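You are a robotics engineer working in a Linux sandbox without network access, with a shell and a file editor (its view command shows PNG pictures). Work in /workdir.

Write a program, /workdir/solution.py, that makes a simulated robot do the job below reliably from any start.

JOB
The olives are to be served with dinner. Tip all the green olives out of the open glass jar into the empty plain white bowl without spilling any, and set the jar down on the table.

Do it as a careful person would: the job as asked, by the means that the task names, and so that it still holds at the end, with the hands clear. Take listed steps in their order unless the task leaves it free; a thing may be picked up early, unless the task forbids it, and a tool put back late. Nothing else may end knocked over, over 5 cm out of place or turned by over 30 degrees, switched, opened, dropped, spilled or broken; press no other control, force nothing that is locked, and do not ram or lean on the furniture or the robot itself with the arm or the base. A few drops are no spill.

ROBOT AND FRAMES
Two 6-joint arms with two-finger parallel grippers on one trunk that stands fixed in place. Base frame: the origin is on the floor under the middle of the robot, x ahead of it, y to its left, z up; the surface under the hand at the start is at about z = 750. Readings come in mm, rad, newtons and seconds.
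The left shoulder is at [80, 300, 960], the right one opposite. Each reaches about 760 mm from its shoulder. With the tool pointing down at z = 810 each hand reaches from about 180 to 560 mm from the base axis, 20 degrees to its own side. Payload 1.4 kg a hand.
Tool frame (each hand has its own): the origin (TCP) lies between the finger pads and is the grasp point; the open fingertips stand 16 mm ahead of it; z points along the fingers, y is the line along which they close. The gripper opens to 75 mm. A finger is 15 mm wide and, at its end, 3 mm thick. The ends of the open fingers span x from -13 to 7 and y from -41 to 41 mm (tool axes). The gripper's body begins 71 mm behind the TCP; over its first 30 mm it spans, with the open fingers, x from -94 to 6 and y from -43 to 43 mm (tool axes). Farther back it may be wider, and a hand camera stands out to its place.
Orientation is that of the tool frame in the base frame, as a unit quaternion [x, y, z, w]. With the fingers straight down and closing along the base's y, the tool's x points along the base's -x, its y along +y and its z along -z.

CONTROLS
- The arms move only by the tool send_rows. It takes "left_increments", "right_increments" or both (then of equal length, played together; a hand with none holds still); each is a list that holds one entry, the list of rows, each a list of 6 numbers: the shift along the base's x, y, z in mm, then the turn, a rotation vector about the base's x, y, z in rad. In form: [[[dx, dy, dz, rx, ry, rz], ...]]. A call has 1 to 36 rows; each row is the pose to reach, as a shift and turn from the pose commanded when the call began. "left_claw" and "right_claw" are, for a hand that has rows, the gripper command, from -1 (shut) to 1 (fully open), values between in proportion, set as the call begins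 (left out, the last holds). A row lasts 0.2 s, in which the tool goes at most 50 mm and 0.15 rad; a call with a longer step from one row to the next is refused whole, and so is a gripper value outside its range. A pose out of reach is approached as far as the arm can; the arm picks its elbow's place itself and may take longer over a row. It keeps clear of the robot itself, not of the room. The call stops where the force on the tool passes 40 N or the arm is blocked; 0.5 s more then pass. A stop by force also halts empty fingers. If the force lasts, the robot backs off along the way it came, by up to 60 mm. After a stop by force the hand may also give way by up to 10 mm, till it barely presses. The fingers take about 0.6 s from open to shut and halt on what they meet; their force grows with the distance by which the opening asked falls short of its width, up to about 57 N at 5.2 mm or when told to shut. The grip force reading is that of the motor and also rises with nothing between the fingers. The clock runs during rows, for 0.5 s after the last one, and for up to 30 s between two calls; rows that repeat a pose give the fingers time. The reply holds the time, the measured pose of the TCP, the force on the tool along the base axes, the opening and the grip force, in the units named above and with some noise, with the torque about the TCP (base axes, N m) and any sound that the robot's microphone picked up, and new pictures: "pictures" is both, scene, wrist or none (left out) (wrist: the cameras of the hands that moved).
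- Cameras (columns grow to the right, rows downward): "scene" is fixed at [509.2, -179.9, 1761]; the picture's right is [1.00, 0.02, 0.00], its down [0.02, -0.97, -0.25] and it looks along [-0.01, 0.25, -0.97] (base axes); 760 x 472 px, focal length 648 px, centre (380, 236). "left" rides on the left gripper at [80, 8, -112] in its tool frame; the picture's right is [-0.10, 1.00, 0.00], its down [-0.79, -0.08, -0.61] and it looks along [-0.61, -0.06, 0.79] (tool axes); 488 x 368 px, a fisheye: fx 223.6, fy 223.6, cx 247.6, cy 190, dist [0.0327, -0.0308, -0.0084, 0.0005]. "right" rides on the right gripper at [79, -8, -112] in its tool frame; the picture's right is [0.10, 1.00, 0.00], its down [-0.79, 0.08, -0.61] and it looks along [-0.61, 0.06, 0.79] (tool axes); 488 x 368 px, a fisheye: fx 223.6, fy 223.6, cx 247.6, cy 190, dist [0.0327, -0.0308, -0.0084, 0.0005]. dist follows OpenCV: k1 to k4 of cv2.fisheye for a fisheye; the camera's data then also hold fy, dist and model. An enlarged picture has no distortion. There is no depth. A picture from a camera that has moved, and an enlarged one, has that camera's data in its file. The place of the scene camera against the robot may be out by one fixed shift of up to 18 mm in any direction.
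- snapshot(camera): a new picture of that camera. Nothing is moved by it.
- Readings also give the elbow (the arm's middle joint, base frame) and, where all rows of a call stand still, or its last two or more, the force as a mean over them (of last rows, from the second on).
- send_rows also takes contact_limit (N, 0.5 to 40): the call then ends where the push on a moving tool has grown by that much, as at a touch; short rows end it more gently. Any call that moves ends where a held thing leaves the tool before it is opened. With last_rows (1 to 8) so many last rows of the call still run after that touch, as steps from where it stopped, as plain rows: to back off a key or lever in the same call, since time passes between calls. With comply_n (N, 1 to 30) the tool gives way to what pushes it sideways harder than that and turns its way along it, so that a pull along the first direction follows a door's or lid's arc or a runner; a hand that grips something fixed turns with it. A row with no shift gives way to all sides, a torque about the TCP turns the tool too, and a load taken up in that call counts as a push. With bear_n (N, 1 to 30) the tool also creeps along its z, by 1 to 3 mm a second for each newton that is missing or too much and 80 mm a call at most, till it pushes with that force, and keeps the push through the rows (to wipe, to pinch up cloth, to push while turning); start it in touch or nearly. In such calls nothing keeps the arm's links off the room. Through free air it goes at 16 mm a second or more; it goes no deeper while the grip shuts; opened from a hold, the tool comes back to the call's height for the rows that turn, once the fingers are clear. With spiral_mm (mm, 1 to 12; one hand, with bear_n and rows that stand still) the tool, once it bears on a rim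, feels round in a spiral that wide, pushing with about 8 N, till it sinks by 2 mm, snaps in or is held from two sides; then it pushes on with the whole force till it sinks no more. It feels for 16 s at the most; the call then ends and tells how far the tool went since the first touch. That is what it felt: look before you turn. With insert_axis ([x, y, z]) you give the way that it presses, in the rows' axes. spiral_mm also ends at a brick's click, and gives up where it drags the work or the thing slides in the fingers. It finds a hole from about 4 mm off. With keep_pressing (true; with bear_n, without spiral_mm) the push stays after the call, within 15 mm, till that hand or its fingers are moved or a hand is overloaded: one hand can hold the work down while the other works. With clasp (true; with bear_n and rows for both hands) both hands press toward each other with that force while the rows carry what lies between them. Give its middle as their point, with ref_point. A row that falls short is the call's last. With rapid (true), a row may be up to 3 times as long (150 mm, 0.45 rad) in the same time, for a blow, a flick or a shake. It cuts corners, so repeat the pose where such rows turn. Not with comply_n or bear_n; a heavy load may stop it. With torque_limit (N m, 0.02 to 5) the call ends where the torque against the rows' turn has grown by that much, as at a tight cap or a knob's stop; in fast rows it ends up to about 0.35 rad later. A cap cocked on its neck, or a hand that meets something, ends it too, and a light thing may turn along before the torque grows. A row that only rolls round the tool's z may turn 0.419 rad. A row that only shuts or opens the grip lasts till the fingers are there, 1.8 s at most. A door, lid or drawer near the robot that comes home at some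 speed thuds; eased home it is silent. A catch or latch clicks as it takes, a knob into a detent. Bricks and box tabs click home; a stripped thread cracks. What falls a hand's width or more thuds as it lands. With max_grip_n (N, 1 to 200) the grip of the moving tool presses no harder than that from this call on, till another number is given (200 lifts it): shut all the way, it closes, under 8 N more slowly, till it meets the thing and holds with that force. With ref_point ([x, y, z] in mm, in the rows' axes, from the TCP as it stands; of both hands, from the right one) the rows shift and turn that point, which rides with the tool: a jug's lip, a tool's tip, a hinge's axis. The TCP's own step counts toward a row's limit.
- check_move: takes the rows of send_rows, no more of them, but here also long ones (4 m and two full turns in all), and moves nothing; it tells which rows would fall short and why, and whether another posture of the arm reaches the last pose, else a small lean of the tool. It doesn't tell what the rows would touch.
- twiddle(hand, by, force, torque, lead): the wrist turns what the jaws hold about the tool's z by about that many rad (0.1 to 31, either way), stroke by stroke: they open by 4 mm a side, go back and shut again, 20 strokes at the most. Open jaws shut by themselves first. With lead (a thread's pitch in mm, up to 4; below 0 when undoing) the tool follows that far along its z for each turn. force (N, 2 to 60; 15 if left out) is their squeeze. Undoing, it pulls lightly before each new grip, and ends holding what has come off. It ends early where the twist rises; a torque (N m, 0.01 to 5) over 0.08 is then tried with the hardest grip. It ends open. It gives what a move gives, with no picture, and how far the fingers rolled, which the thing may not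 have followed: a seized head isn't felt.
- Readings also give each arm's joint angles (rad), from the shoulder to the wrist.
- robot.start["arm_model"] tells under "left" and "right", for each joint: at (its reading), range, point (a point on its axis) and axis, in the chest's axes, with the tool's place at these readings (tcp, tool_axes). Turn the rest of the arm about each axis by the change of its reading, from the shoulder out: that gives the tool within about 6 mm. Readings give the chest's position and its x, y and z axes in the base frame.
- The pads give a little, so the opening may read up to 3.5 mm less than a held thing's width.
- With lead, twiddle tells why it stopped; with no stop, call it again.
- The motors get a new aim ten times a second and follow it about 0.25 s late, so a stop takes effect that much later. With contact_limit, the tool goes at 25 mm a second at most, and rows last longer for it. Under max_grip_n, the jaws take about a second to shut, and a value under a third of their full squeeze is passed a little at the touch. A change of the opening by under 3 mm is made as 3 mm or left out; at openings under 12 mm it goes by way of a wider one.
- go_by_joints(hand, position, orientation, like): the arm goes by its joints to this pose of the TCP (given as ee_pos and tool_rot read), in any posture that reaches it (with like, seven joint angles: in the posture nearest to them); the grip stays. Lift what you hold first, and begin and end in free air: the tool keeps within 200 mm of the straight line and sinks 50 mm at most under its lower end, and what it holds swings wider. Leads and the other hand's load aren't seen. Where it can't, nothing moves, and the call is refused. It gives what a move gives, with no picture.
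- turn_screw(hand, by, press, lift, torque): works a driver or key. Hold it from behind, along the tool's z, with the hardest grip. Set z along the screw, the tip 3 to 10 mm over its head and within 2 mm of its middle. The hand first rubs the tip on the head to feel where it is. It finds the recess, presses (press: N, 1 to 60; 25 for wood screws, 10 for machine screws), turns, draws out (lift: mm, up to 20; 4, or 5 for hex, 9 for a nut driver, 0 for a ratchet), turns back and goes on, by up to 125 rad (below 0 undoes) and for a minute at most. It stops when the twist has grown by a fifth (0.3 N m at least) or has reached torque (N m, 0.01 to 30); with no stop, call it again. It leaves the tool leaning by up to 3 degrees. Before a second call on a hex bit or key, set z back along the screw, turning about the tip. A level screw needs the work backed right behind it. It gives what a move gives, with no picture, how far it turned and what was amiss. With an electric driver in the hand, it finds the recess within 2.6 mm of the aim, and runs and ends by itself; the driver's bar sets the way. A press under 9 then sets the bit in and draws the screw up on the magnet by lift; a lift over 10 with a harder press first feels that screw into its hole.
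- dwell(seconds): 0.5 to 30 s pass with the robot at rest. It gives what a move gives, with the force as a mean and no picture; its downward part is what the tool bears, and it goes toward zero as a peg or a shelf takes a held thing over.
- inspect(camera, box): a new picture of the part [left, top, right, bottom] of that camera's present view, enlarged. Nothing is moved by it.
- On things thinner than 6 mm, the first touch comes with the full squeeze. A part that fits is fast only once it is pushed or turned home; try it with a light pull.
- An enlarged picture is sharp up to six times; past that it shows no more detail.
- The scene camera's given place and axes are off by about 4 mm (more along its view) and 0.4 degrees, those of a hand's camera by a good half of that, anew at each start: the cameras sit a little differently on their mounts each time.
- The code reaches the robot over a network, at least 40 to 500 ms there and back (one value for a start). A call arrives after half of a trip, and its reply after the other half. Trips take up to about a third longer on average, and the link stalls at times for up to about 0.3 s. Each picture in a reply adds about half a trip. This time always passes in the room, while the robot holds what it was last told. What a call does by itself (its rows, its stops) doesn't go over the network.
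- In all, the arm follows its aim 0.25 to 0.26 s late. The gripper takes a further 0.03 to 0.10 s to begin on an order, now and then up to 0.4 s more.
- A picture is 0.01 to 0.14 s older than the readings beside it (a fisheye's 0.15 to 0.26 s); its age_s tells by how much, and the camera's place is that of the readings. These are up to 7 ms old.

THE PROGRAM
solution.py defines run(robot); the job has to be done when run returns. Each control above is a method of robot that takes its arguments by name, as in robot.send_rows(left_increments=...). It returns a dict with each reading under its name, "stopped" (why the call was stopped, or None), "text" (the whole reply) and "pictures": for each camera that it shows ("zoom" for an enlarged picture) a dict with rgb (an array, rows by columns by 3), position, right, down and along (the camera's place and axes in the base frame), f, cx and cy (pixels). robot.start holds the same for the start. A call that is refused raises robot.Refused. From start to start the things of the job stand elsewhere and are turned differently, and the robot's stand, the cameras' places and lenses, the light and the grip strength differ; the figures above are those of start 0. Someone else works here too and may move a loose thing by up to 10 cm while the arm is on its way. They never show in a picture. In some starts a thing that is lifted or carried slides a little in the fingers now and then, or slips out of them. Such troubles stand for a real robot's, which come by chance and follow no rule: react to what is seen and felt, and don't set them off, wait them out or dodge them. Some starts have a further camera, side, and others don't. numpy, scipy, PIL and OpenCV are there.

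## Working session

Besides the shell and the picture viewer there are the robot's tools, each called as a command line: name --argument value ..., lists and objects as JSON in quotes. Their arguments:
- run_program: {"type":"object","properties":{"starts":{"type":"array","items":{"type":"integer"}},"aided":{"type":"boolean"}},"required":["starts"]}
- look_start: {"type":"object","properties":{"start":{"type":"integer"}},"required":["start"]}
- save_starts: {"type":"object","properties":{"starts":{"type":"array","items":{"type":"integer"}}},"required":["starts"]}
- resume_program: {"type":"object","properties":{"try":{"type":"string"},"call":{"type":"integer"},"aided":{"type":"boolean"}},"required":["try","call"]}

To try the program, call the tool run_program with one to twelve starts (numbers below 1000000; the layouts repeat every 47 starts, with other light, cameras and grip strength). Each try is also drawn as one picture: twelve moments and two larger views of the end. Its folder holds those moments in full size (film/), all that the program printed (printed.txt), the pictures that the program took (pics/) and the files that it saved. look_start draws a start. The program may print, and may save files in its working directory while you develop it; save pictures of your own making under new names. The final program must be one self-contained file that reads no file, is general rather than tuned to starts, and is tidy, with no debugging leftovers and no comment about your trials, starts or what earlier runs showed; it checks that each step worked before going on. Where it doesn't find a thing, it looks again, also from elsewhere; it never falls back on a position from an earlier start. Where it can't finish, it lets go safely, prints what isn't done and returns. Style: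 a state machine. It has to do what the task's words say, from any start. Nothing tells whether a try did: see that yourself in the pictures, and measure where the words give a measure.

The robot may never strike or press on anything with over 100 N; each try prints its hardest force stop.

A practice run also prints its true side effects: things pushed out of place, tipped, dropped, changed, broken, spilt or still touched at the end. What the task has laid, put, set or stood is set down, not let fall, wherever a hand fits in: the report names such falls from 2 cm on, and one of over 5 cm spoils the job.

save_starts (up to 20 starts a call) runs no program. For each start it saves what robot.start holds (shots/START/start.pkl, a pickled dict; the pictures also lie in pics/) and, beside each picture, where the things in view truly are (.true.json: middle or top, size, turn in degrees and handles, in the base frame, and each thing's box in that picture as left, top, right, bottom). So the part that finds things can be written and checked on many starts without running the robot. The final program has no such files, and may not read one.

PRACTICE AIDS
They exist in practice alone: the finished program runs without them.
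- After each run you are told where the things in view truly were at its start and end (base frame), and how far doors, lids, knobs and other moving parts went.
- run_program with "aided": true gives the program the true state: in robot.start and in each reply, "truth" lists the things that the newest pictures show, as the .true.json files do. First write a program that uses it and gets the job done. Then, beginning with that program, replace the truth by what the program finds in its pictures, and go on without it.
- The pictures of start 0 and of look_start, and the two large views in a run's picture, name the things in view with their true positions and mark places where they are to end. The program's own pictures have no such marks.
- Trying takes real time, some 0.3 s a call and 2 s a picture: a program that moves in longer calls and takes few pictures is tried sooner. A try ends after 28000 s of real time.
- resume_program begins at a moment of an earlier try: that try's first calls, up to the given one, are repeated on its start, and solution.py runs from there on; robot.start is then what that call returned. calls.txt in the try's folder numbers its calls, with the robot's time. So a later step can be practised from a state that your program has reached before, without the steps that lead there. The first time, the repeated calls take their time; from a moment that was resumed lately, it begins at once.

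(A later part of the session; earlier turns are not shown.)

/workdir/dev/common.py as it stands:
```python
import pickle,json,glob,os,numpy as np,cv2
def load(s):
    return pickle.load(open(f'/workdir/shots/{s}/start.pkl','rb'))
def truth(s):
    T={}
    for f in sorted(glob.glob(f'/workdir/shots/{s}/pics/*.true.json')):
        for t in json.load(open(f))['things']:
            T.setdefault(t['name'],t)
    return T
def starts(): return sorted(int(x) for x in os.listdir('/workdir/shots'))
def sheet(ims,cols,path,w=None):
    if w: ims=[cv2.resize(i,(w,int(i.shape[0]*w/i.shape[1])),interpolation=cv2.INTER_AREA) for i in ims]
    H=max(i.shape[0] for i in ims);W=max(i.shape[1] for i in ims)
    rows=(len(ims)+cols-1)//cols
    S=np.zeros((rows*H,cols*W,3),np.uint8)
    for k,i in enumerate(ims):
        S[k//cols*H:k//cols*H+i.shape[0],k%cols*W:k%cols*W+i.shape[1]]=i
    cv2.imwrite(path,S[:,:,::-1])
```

View /workdir/view/scene0.png

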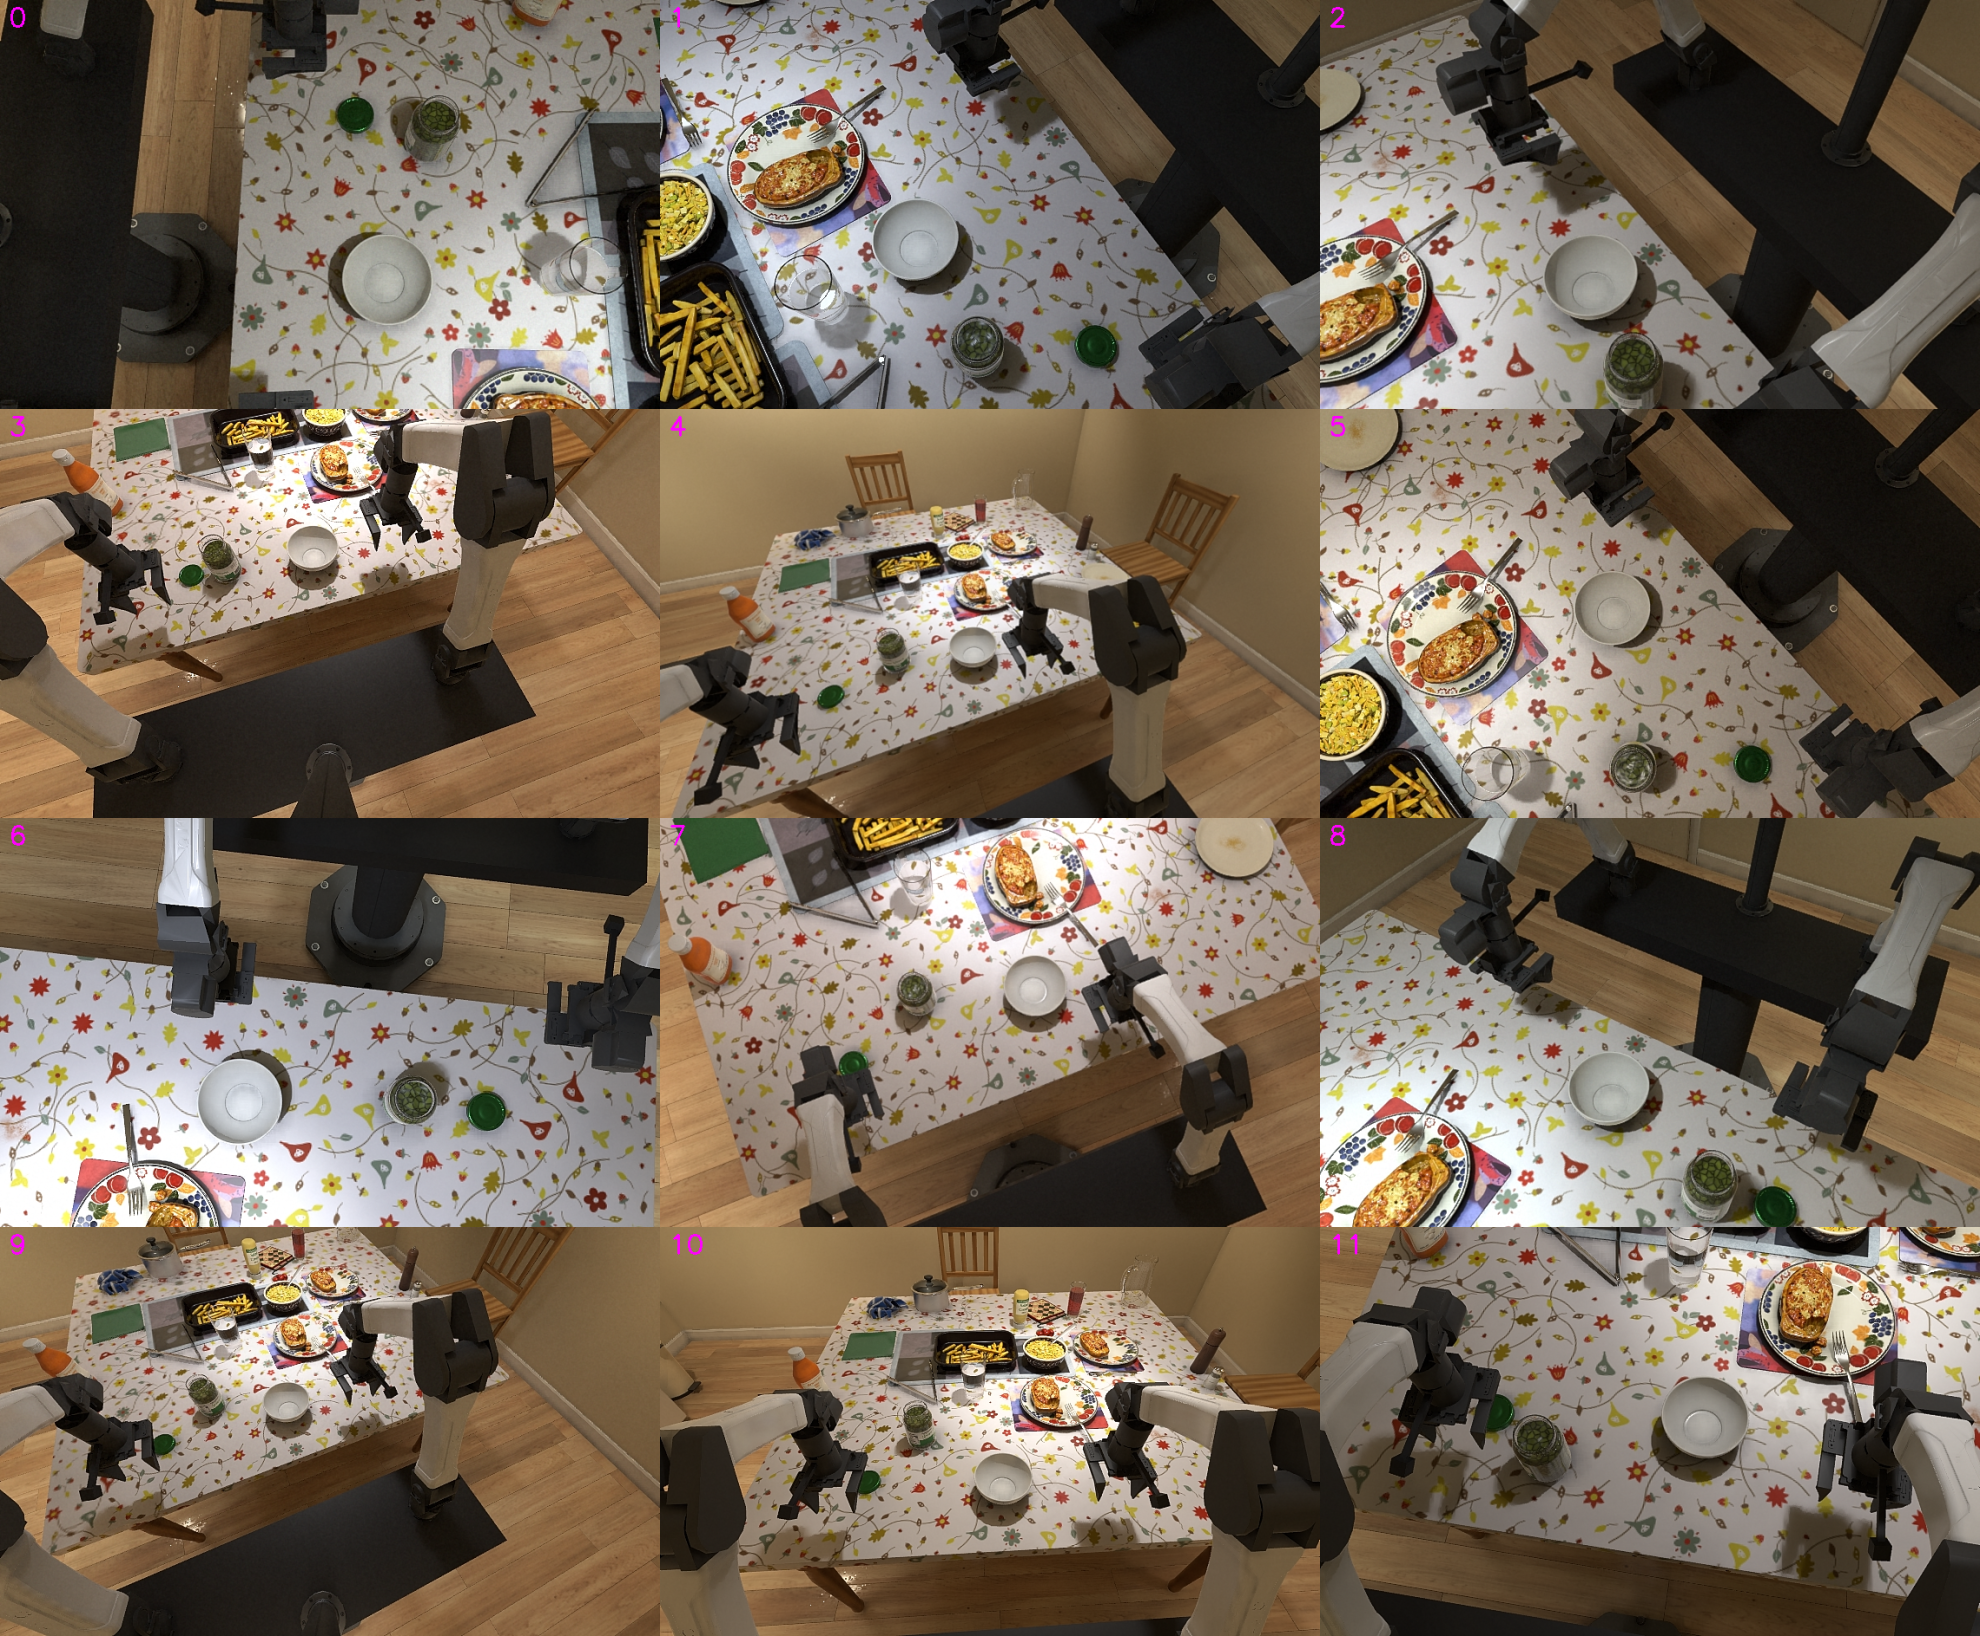

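View /workdir/view/scene12.png

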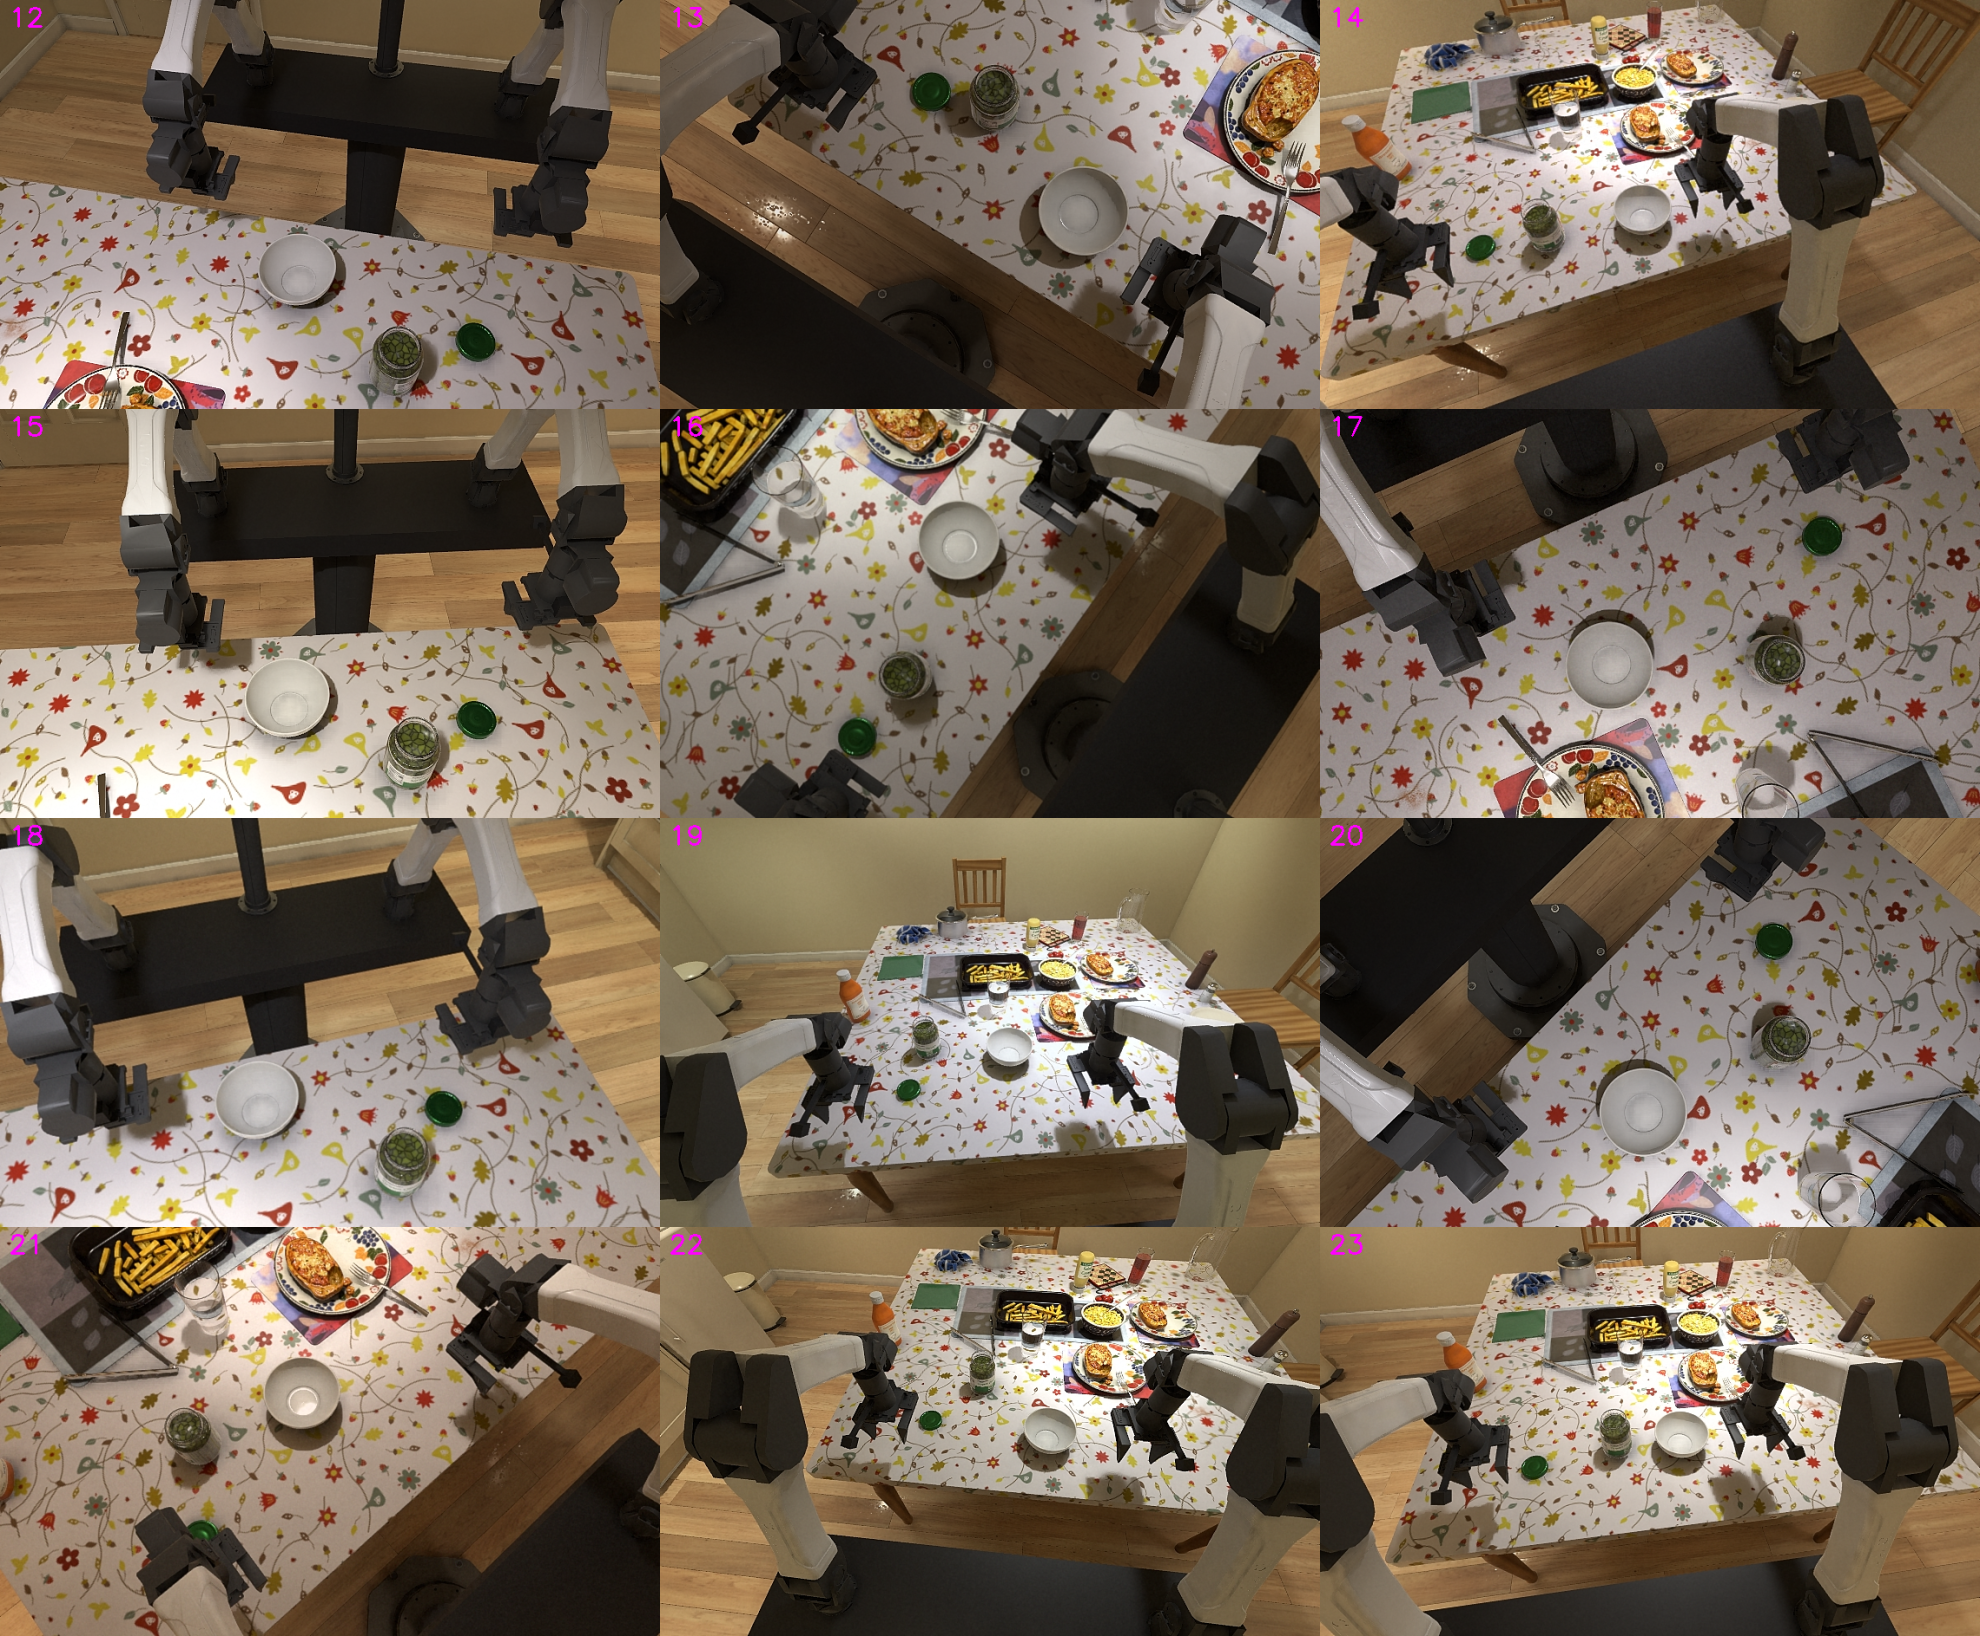

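View /workdir/view/scene24.png

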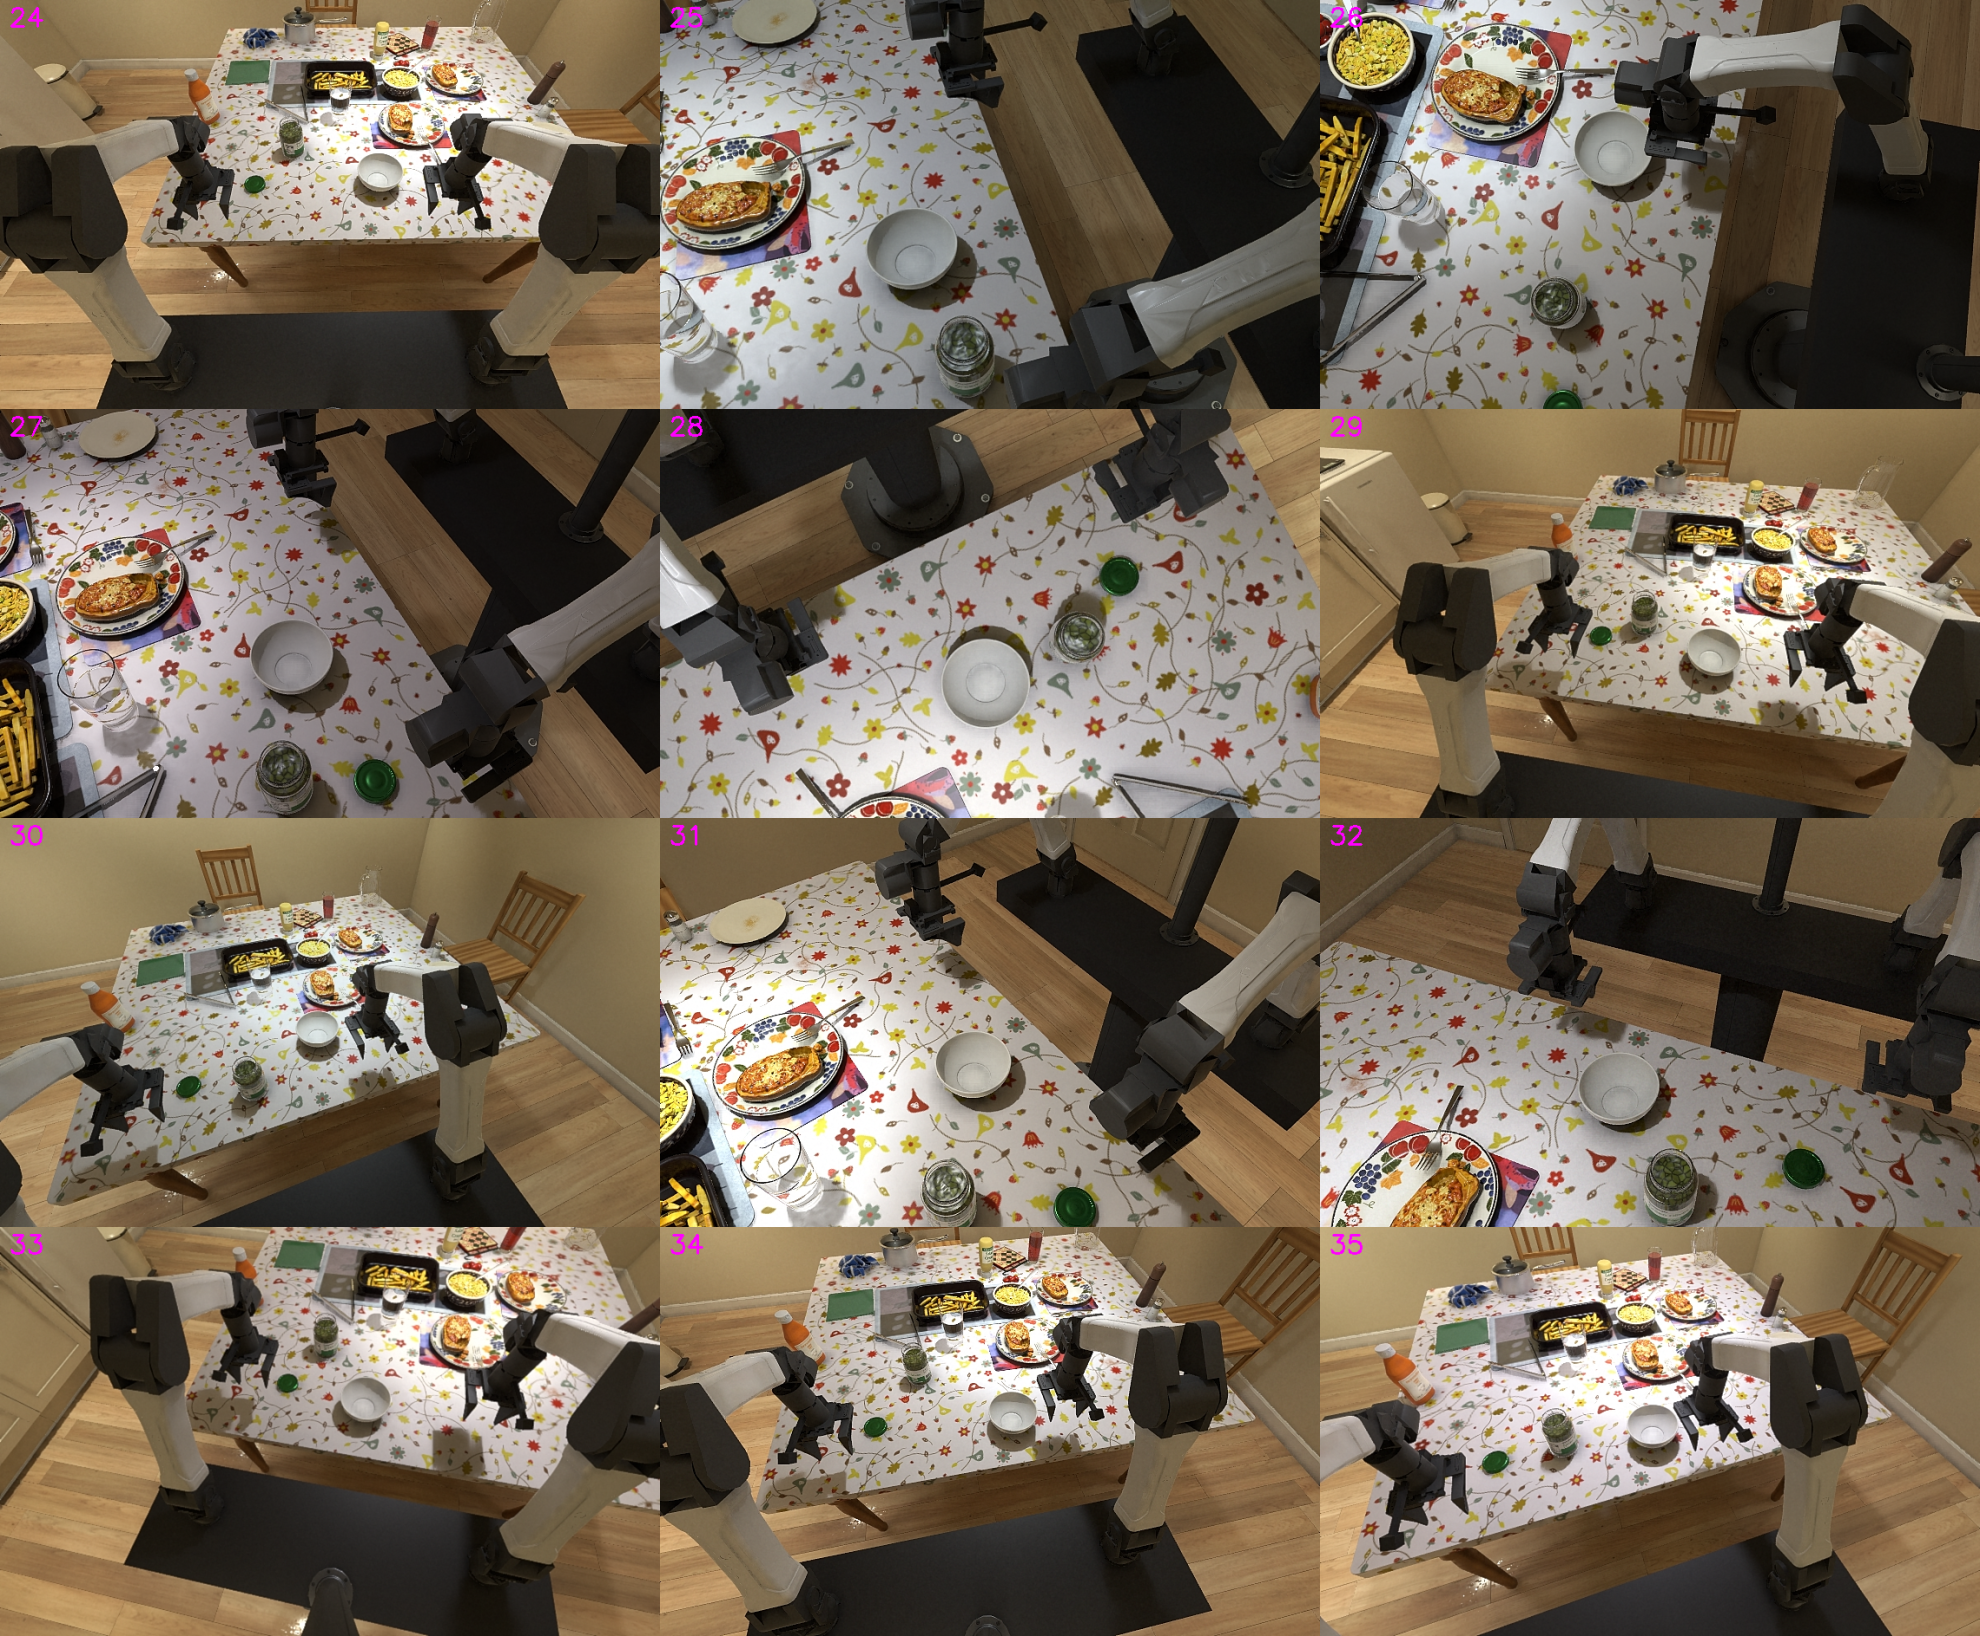

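View /workdir/view/scene36.png

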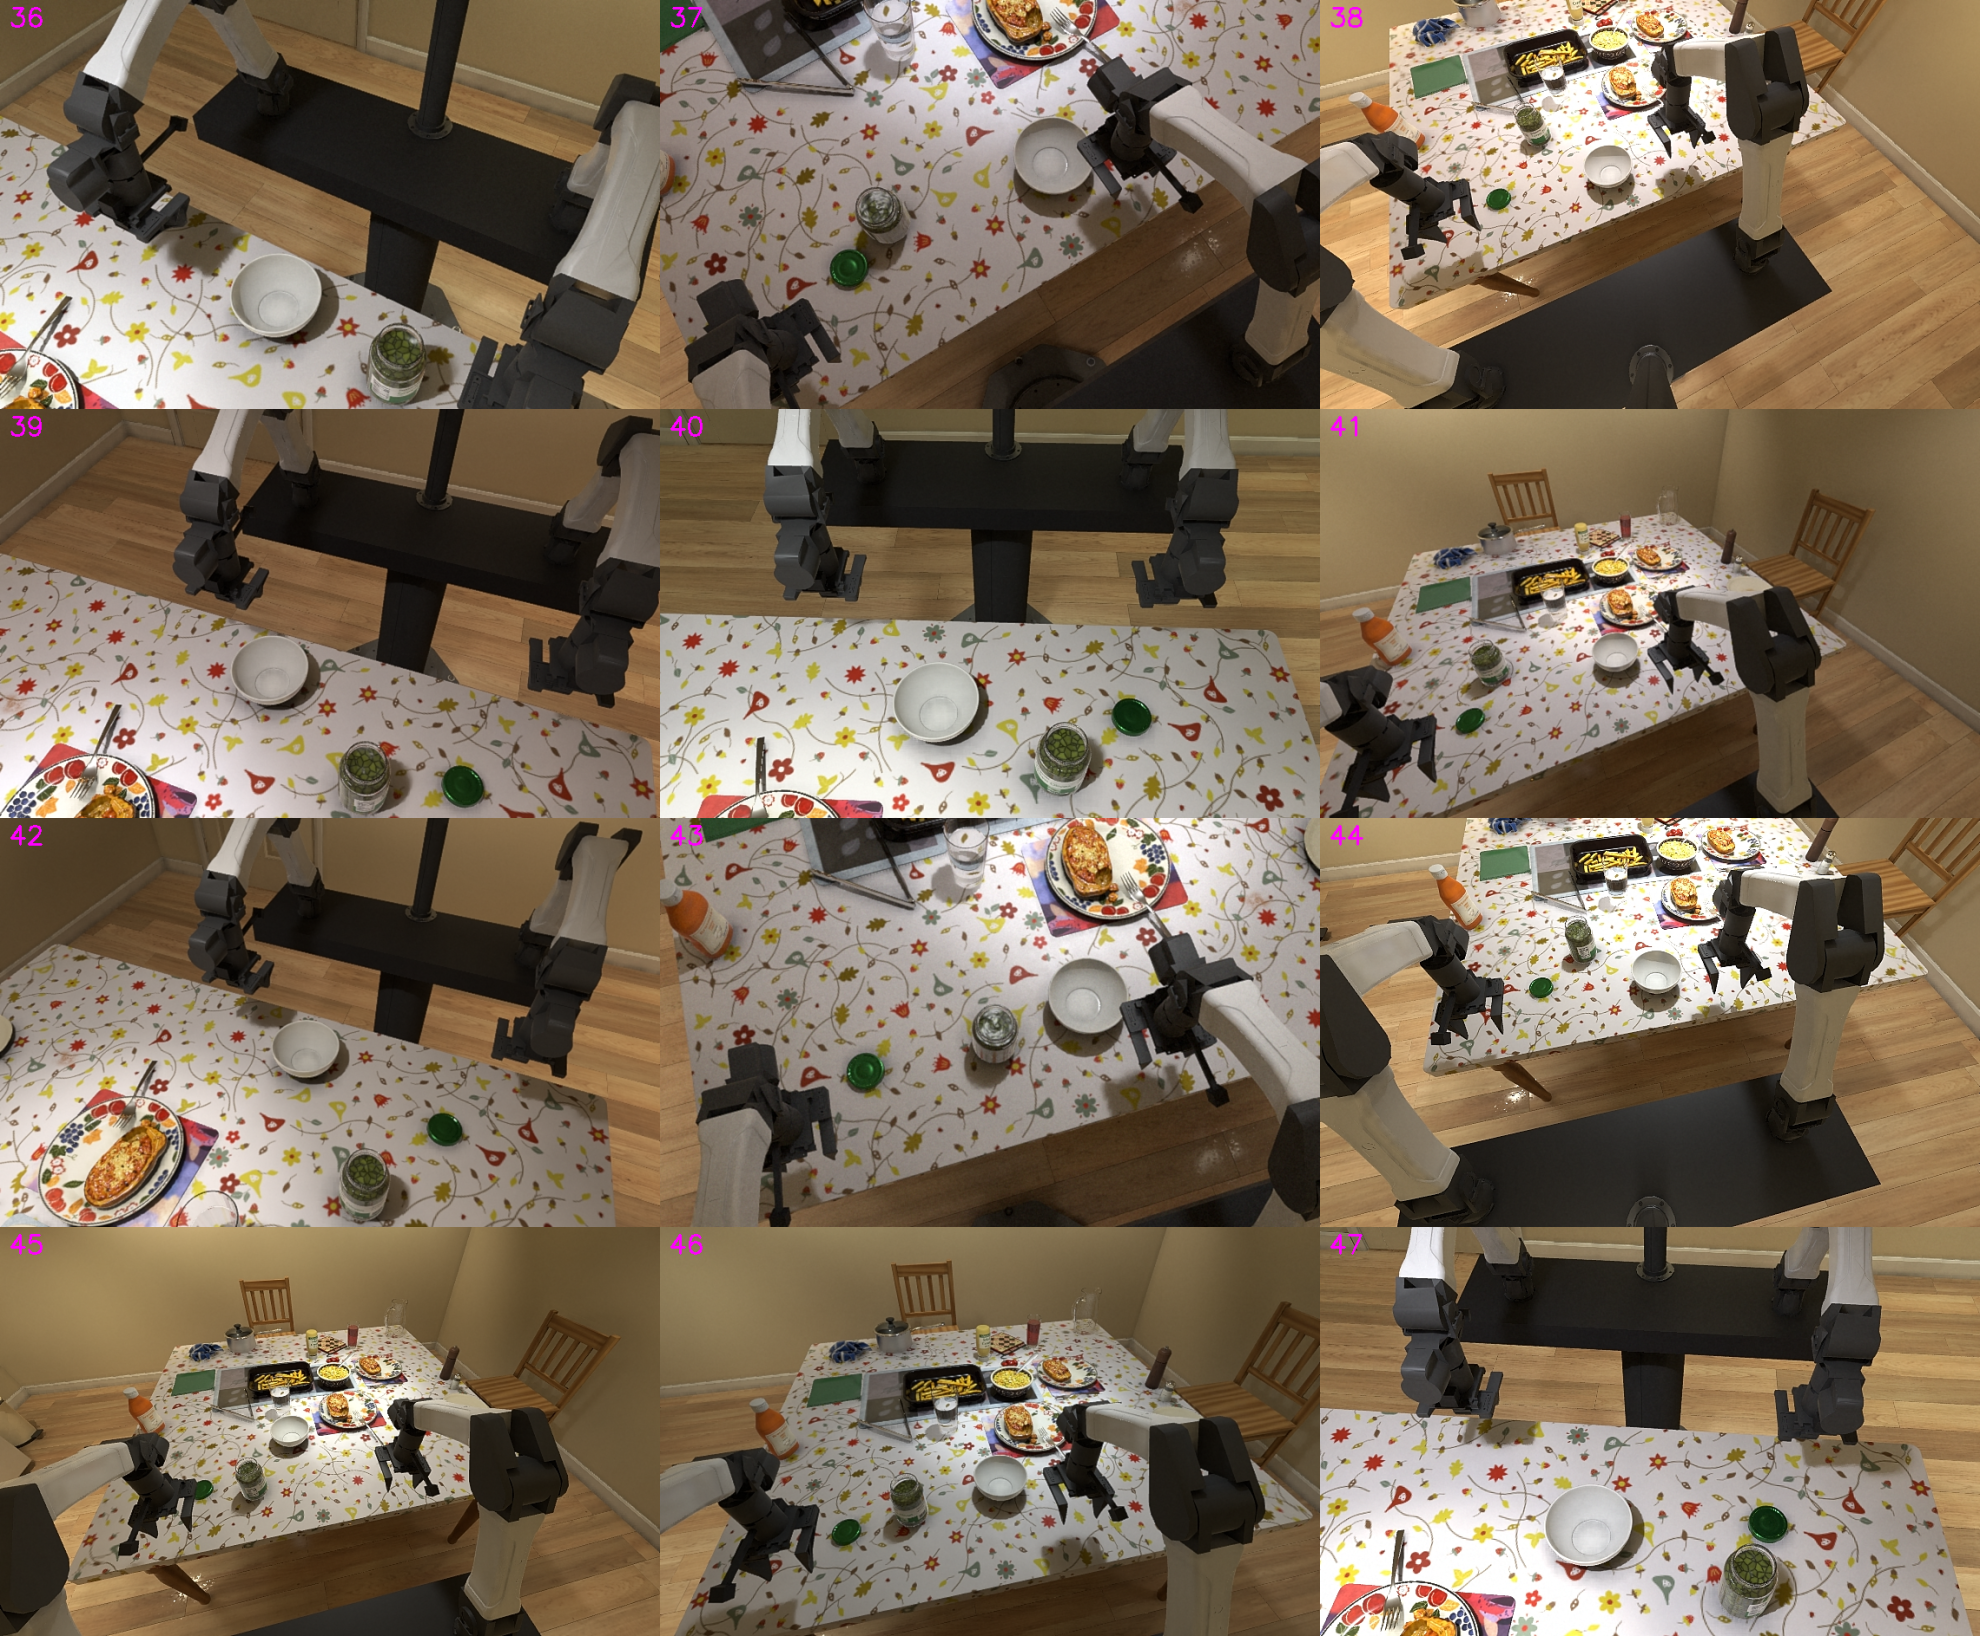

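```bash
cd /workdir; cat > dev/kin.py <<'E'
import numpy as np
from scipy.spatial.transform import Rotation as Rot

def rotv(v): return Rot.from_rotvec(v).as_matrix()
def unit(v):
    v=np.asarray(v,float); return v/np.linalg.norm(v)
def tool_R(yaw,pitch,roll=0.0):
    """fingers along heading yaw, pitched down, camera below at roll 0"""
    z=np.array([np.cos(yaw)*np.cos(pitch),np.sin(yaw)*np.cos(pitch),-np.sin(pitch)])
    y=np.array([-np.sin(yaw),np.cos(yaw),0.0])
    return np.column_stack([np.cross(y,z),y,z])@rotv([0,0,roll])

class Hand:
    def __init__(s,robot,side):
        s.r=robot;s.side=side;s.last=robot.start
        s.p,s.R=s.read()
    def read(s):
        return np.array(s.last[s.side+'_ee_pos'],float),Rot.from_quat(s.last[s.side+'_tool_rot']).as_matrix()
    def rows(s,poses,claw=None,**kw):
        for k in range(0,len(poses),36):
            part=poses[k:k+36]
            rows=[[*map(float,p-s.p),*map(float,Rot.from_matrix(R@s.R.T).as_rotvec())] for p,R in part]
            a={s.side+'_increments':[rows]}
            if claw is not None:a[s.side+'_claw']=claw
            kk=dict(kw)
            if k+36<len(poses): kk.pop('pictures',None)
            s.last=s.r.send_rows(**a,**kk)
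            s.p,s.R=part[-1]
            if s.last['stopped']: print('STOP',s.last['stopped']);break
        return s.last
    def go(s,p,R,v=35,w=0.12,hold=0,**kw):
        p=np.array(p,float);rv=Rot.from_matrix(R@s.R.T).as_rotvec()
        n=int(max(1,np.ceil(np.linalg.norm(p-s.p)/v),np.ceil(np.linalg.norm(rv)/w)))
        poses=[(s.p+(p-s.p)*t,rotv(rv*t)@s.R) for t in np.arange(1,n+1)/n]
        return s.rows(poses+[poses[-1]]*hold,**kw)
    def show(s,tag=''):
        p,R=s.read()
        print(tag,'t',s.last['clock'],'cmd',s.p.round(1),'err',(p-s.p).round(1),np.degrees(Rot.from_matrix(R@s.R.T).as_rotvec()).round(1),'q',s.last[s.side+'_joint angles'],'F',s.last[s.side+'_contact_force'],'gap',s.last[s.side+'_finger_gap'],s.last[s.side+'_gripper_force'])
E
cat dev/kin.py > solution.py; cat >> solution.py <<'E'
import pickle
def proj(c,P):
    d=np.array(P)-c['position'];return np.array([c['cx']+c['f']*(d@c['right'])/(d@c['along']),c['cy']+c['f']*(d@c['down'])/(d@c['along'])])
def run(robot):
    T={t['name']:t for t in robot.start['truth']}
    print([t['name'] for t in robot.start['truth']])
    J=np.array(T['jar of green olives']['centre'])
    L=Hand(robot,'left');Rr=Hand(robot,'right')
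    yaw=np.arctan2(J[1]-300,J[0]-60);d=np.array([np.cos(yaw),np.sin(yaw),0])
    N=np.array([J[0],J[1],872])
    L.go(L.p+[0,0,80],L.R);L.show()
    L.go(N-d*90+[0,0,80],tool_R(yaw,0.26));L.show()
    r=L.go(N-d*80+[0,0,22],tool_R(yaw,0.26),pictures='both',hold=2);L.show();print(r['text']);print(r.keys())
    z=robot.inspect(camera='left',box=[170,90,330,330]);print(z['text'],{k:(v.shape if k=='rgb' else v) for k,v in z['pictures']['zoom'].items()})
    c=r['pictures']['scene'];u=proj(c,N-d*100)
    z=robot.inspect(camera='scene',box=[int(u[0]-130),max(0,int(u[1]-80)),int(u[0]+130),int(u[1]+80)]);print({k:(v.shape if k=='rgb' else v) for k,v in z['pictures']['zoom'].items()})
    Rr.go(Rr.p+[0,0,100],Rr.R)
    r=Rr.go([480,-60,960],tool_R(1.1,0.9),pictures='wrist',hold=2);Rr.show()
    z=robot.inspect(camera='right',box=[130,200,370,368])
E
```

```text
(no output)
```

run_program --starts '[0]' --aided true

```text
start 0: the program ran to its end; ended at 11 s after 8 calls; force stops 0; side effects: none; picture: runs/004_start0/film.png
truly, at the start (base frame, mm): jar of green olives middle [684.0, 201.0, 816.0], turned -161.0 degrees; cereal bowl middle [602.0, -66.0, 784.0], turned -52.0 degrees; lid middle [550.0, 250.0, 757.0], turned -90.0 degrees; dinner fork middle [705.0, -383.0, 772.0], turned 19.0 degrees; piece of stuffing middle [763.0, -320.0, 769.0], turned -51.0 degrees; piece of stuffing middle [784.0, -327.0, 768.0], turned -90.0 degrees
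truly, at the end (base frame, mm): jar of green olives middle [684.0, 201.0, 816.0], turned -161.0 degrees; cereal bowl middle [602.0, -66.0, 784.0], turned -52.0 degrees; lid middle [550.0, 250.0, 757.0], turned -90.0 degrees; tongs middle [932.0, 173.0, 765.0], turned -90.0 degrees; burger sauce bottle middle [900.0, 480.0, 848.0], turned -30.0 degrees; burger sauce bottle flip lid middle [900.0, 480.0, 950.0], turned to -0.0 degrees (shut 0.0, open 150.0); pint glass middle [907.0, -52.0, 829.0], turned -90.0 degrees; tongs arm middle [984.0, 97.0, 767.0], turned to -0.0 degrees (shut 0.0, open 44.0)
truly, parts that move: burger sauce bottle flip lid turns from 0 (shut) to 150 (open) degrees: -0 at the start, -0 to -0 on the way, -0 at the end; tongs arm turns from 0 (shut) to 44 (open) degrees: -0 at the start, -0 to -0 on the way, -0 at the end
f stuffing']
 t 1.2 cmd [398.6 302.6 965.7] err [-0.2  1.2 -6.6] [-0.   0.8  0.1] q [-0.009, 0.436, 0.0, 1.375, 1.337, 1.576, -0.005] F [-1.1, -0.1, -2.2] gap 74.9 0.1
 t 4.0 cmd [595.1 215.1 952. ] err [2.4 1.2 7. ] [-0.2 -0.   0.2] q [0.155, 0.368, 0.0, 2.047, -0.586, 1.573, 0.003] F [-3.9, 1.7, 2.2] gap 74.9 0.0
 t 5.4 cmd [605.  213.5 894. ] err [2.6 0.2 7.4] [-0.3 -0.2  0.1] q [0.157, 0.545, 0.0, 2.063, -0.782, 1.573, 0.003] F [-0.8, 0.8, 2.0] gap 74.9 0.0
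clock: 5.4
left_ee_pos: [607.6, 213.7, 901.4]
left_tool_rot: [0.06, 0.789, -0.049, 0.609]
left_contact_force: [-0.8, 0.8, 2.0]
left_mean force: [-1.79, 0.96, 2.66]
left_moment: [-0.03, 0.07, -0.05]
left_finger_gap: 74.9
left_gripper_force: 0.0
left_joint angles: [0.157, 0.545, 0.0, 2.063, -0.782, 1.573, 0.003]
left_elbow: [215.0, 276.1, 1186.1]
right_ee_pos: [397.8, -303.1, 884.6]
right_tool_rot: [0.0, 1.0, -0.004, 0.002]
right_contact_force: [-0.1, -0.8, 1.2]
right_mean force: [-0.13, 0.21, 0.11]
right_moment: [-0.01, -0.03, -0.04]
right_finger_gap: 74.9
right_gripper_force: 0.1
right_joint angles: [-0.005, 0.468, 0.0, 1.627, 1.044, 1.58, -0.003]
right_elbow: [199.1, -300.9, 1196.1]
left joints allow a turn about the tool's z of: [1.92, -1.92]
chest position: [0.1, 0.0, 960.2]
chest axes: [[1.0, 0.0, 0.0], [0.0, 1.0, 0.0], [0.0, 0.0, 1.0]]
dict_keys(['stopped', 'text', 'clock', 'left_ee_pos', 'left_tool_rot', 'left_contact_force', 'left_mean force', 'left_moment', 'left_finger_gap', 'left_gripper_force', 'left_joint angles', 'left_elbow', 'right_ee_pos', 'right_tool_rot', 'right_contact_force', 'right_mean force', 'right_moment', 'right_finger_gap', 'right_gripper_force', 'right_joint angles', 'right_elbow', "left joints allow a turn about the tool's z of", 'chest position', 'chest axes', 'truth', 'pictures'])
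1.73 times; it has an f, cx and cy of its own {'position': array([481.1, 241. , 852.9]), 'right': array([0.1766, 0.9802, 0.0897]), 'down': array([-0.3987, -0.012 ,  0.917 ]), 'along': array([ 0.8999, -0.1978,  0.3886]), 'f': 387.9, 'cx': 238.1, 'cy': 194.0, 'age_s': 0.179, 'rgb': (488, 488, 3)}
{'position': array([ 509.2, -179.9, 1761. ]), 'right': array([0.9998, 0.0198, 0.    ]), 'down': array([ 0.0191, -0.9674, -0.2526]), 'along': array([-0.005 ,  0.2526, -0.9676]), 'f': 1895.3, 'cx': 216.3, 'cy': 548.8, 'age_s': 0.081, 'rgb': (472, 760, 3)}
 t 10.3 cmd [480. -60. 960.] err [-1.7 -3.9 -1.5] [-0.4  0.4 -0.6] q [0.428, 0.452, 0.0, 1.429, 0.71, 1.183, -0.552] F [-3.3, -1.3, -1.2] gap 74.9 0.1
```

```bash
cd /workdir; ls -R runs/004_start0; cat runs/004_start0/calls.txt; cat > dev/sh.py <<'E'
import sys,cv2,os
sys.path.insert(0,'/workdir/dev')
from common import *
out,cols,w=sys.argv[1],int(sys.argv[2]),int(sys.argv[3])
ims=[]
for f in sys.argv[4:]:
    i=cv2.imread(f)[:,:,::-1].copy()
    if w: i=cv2.resize(i,(w,int(i.shape[0]*w/i.shape[1])),interpolation=cv2.INTER_AREA if w<i.shape[1] else cv2.INTER_CUBIC)
    cv2.putText(i,f.replace('runs/','').replace('/pics/',' ')[:-4],(4,14),0,0.45,(255,0,255),1);ims.append(i)
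sheet(ims,cols,'/workdir/view/'+out+'.png')
E
python3 dev/sh.py a 3 660 runs/004_start0/pics/00[1-9]*.png
```

```text
runs/004_start0:
calls.txt
film
film.png
pics
printed.txt
solution.py

runs/004_start0/film:
00_0s.png
01_0s.png
02_0s.png
03_5s.png
04_5s.png
05_5s.png
06_5s.png
07_5s.png
08_5s.png
09_11s.png
10_11s.png
11_11s.png

runs/004_start0/pics:
000_left.json
000_left.png
000_right.json
000_right.png
000_scene.json
000_scene.png
003_left.json
003_left.png
003_scene.json
003_scene.png
004_zoom.json
004_zoom.png
005_zoom.json
005_zoom.png
007_right.json
007_right.png
008_zoom.json
008_zoom.png
1 1.2 s send_rows
2 4.0 s send_rows
3 5.4 s send_rows
4 5.6 s inspect
5 5.8 s inspect
6 7.1 s send_rows
7 10.3 s send_rows
8 10.4 s inspect
```

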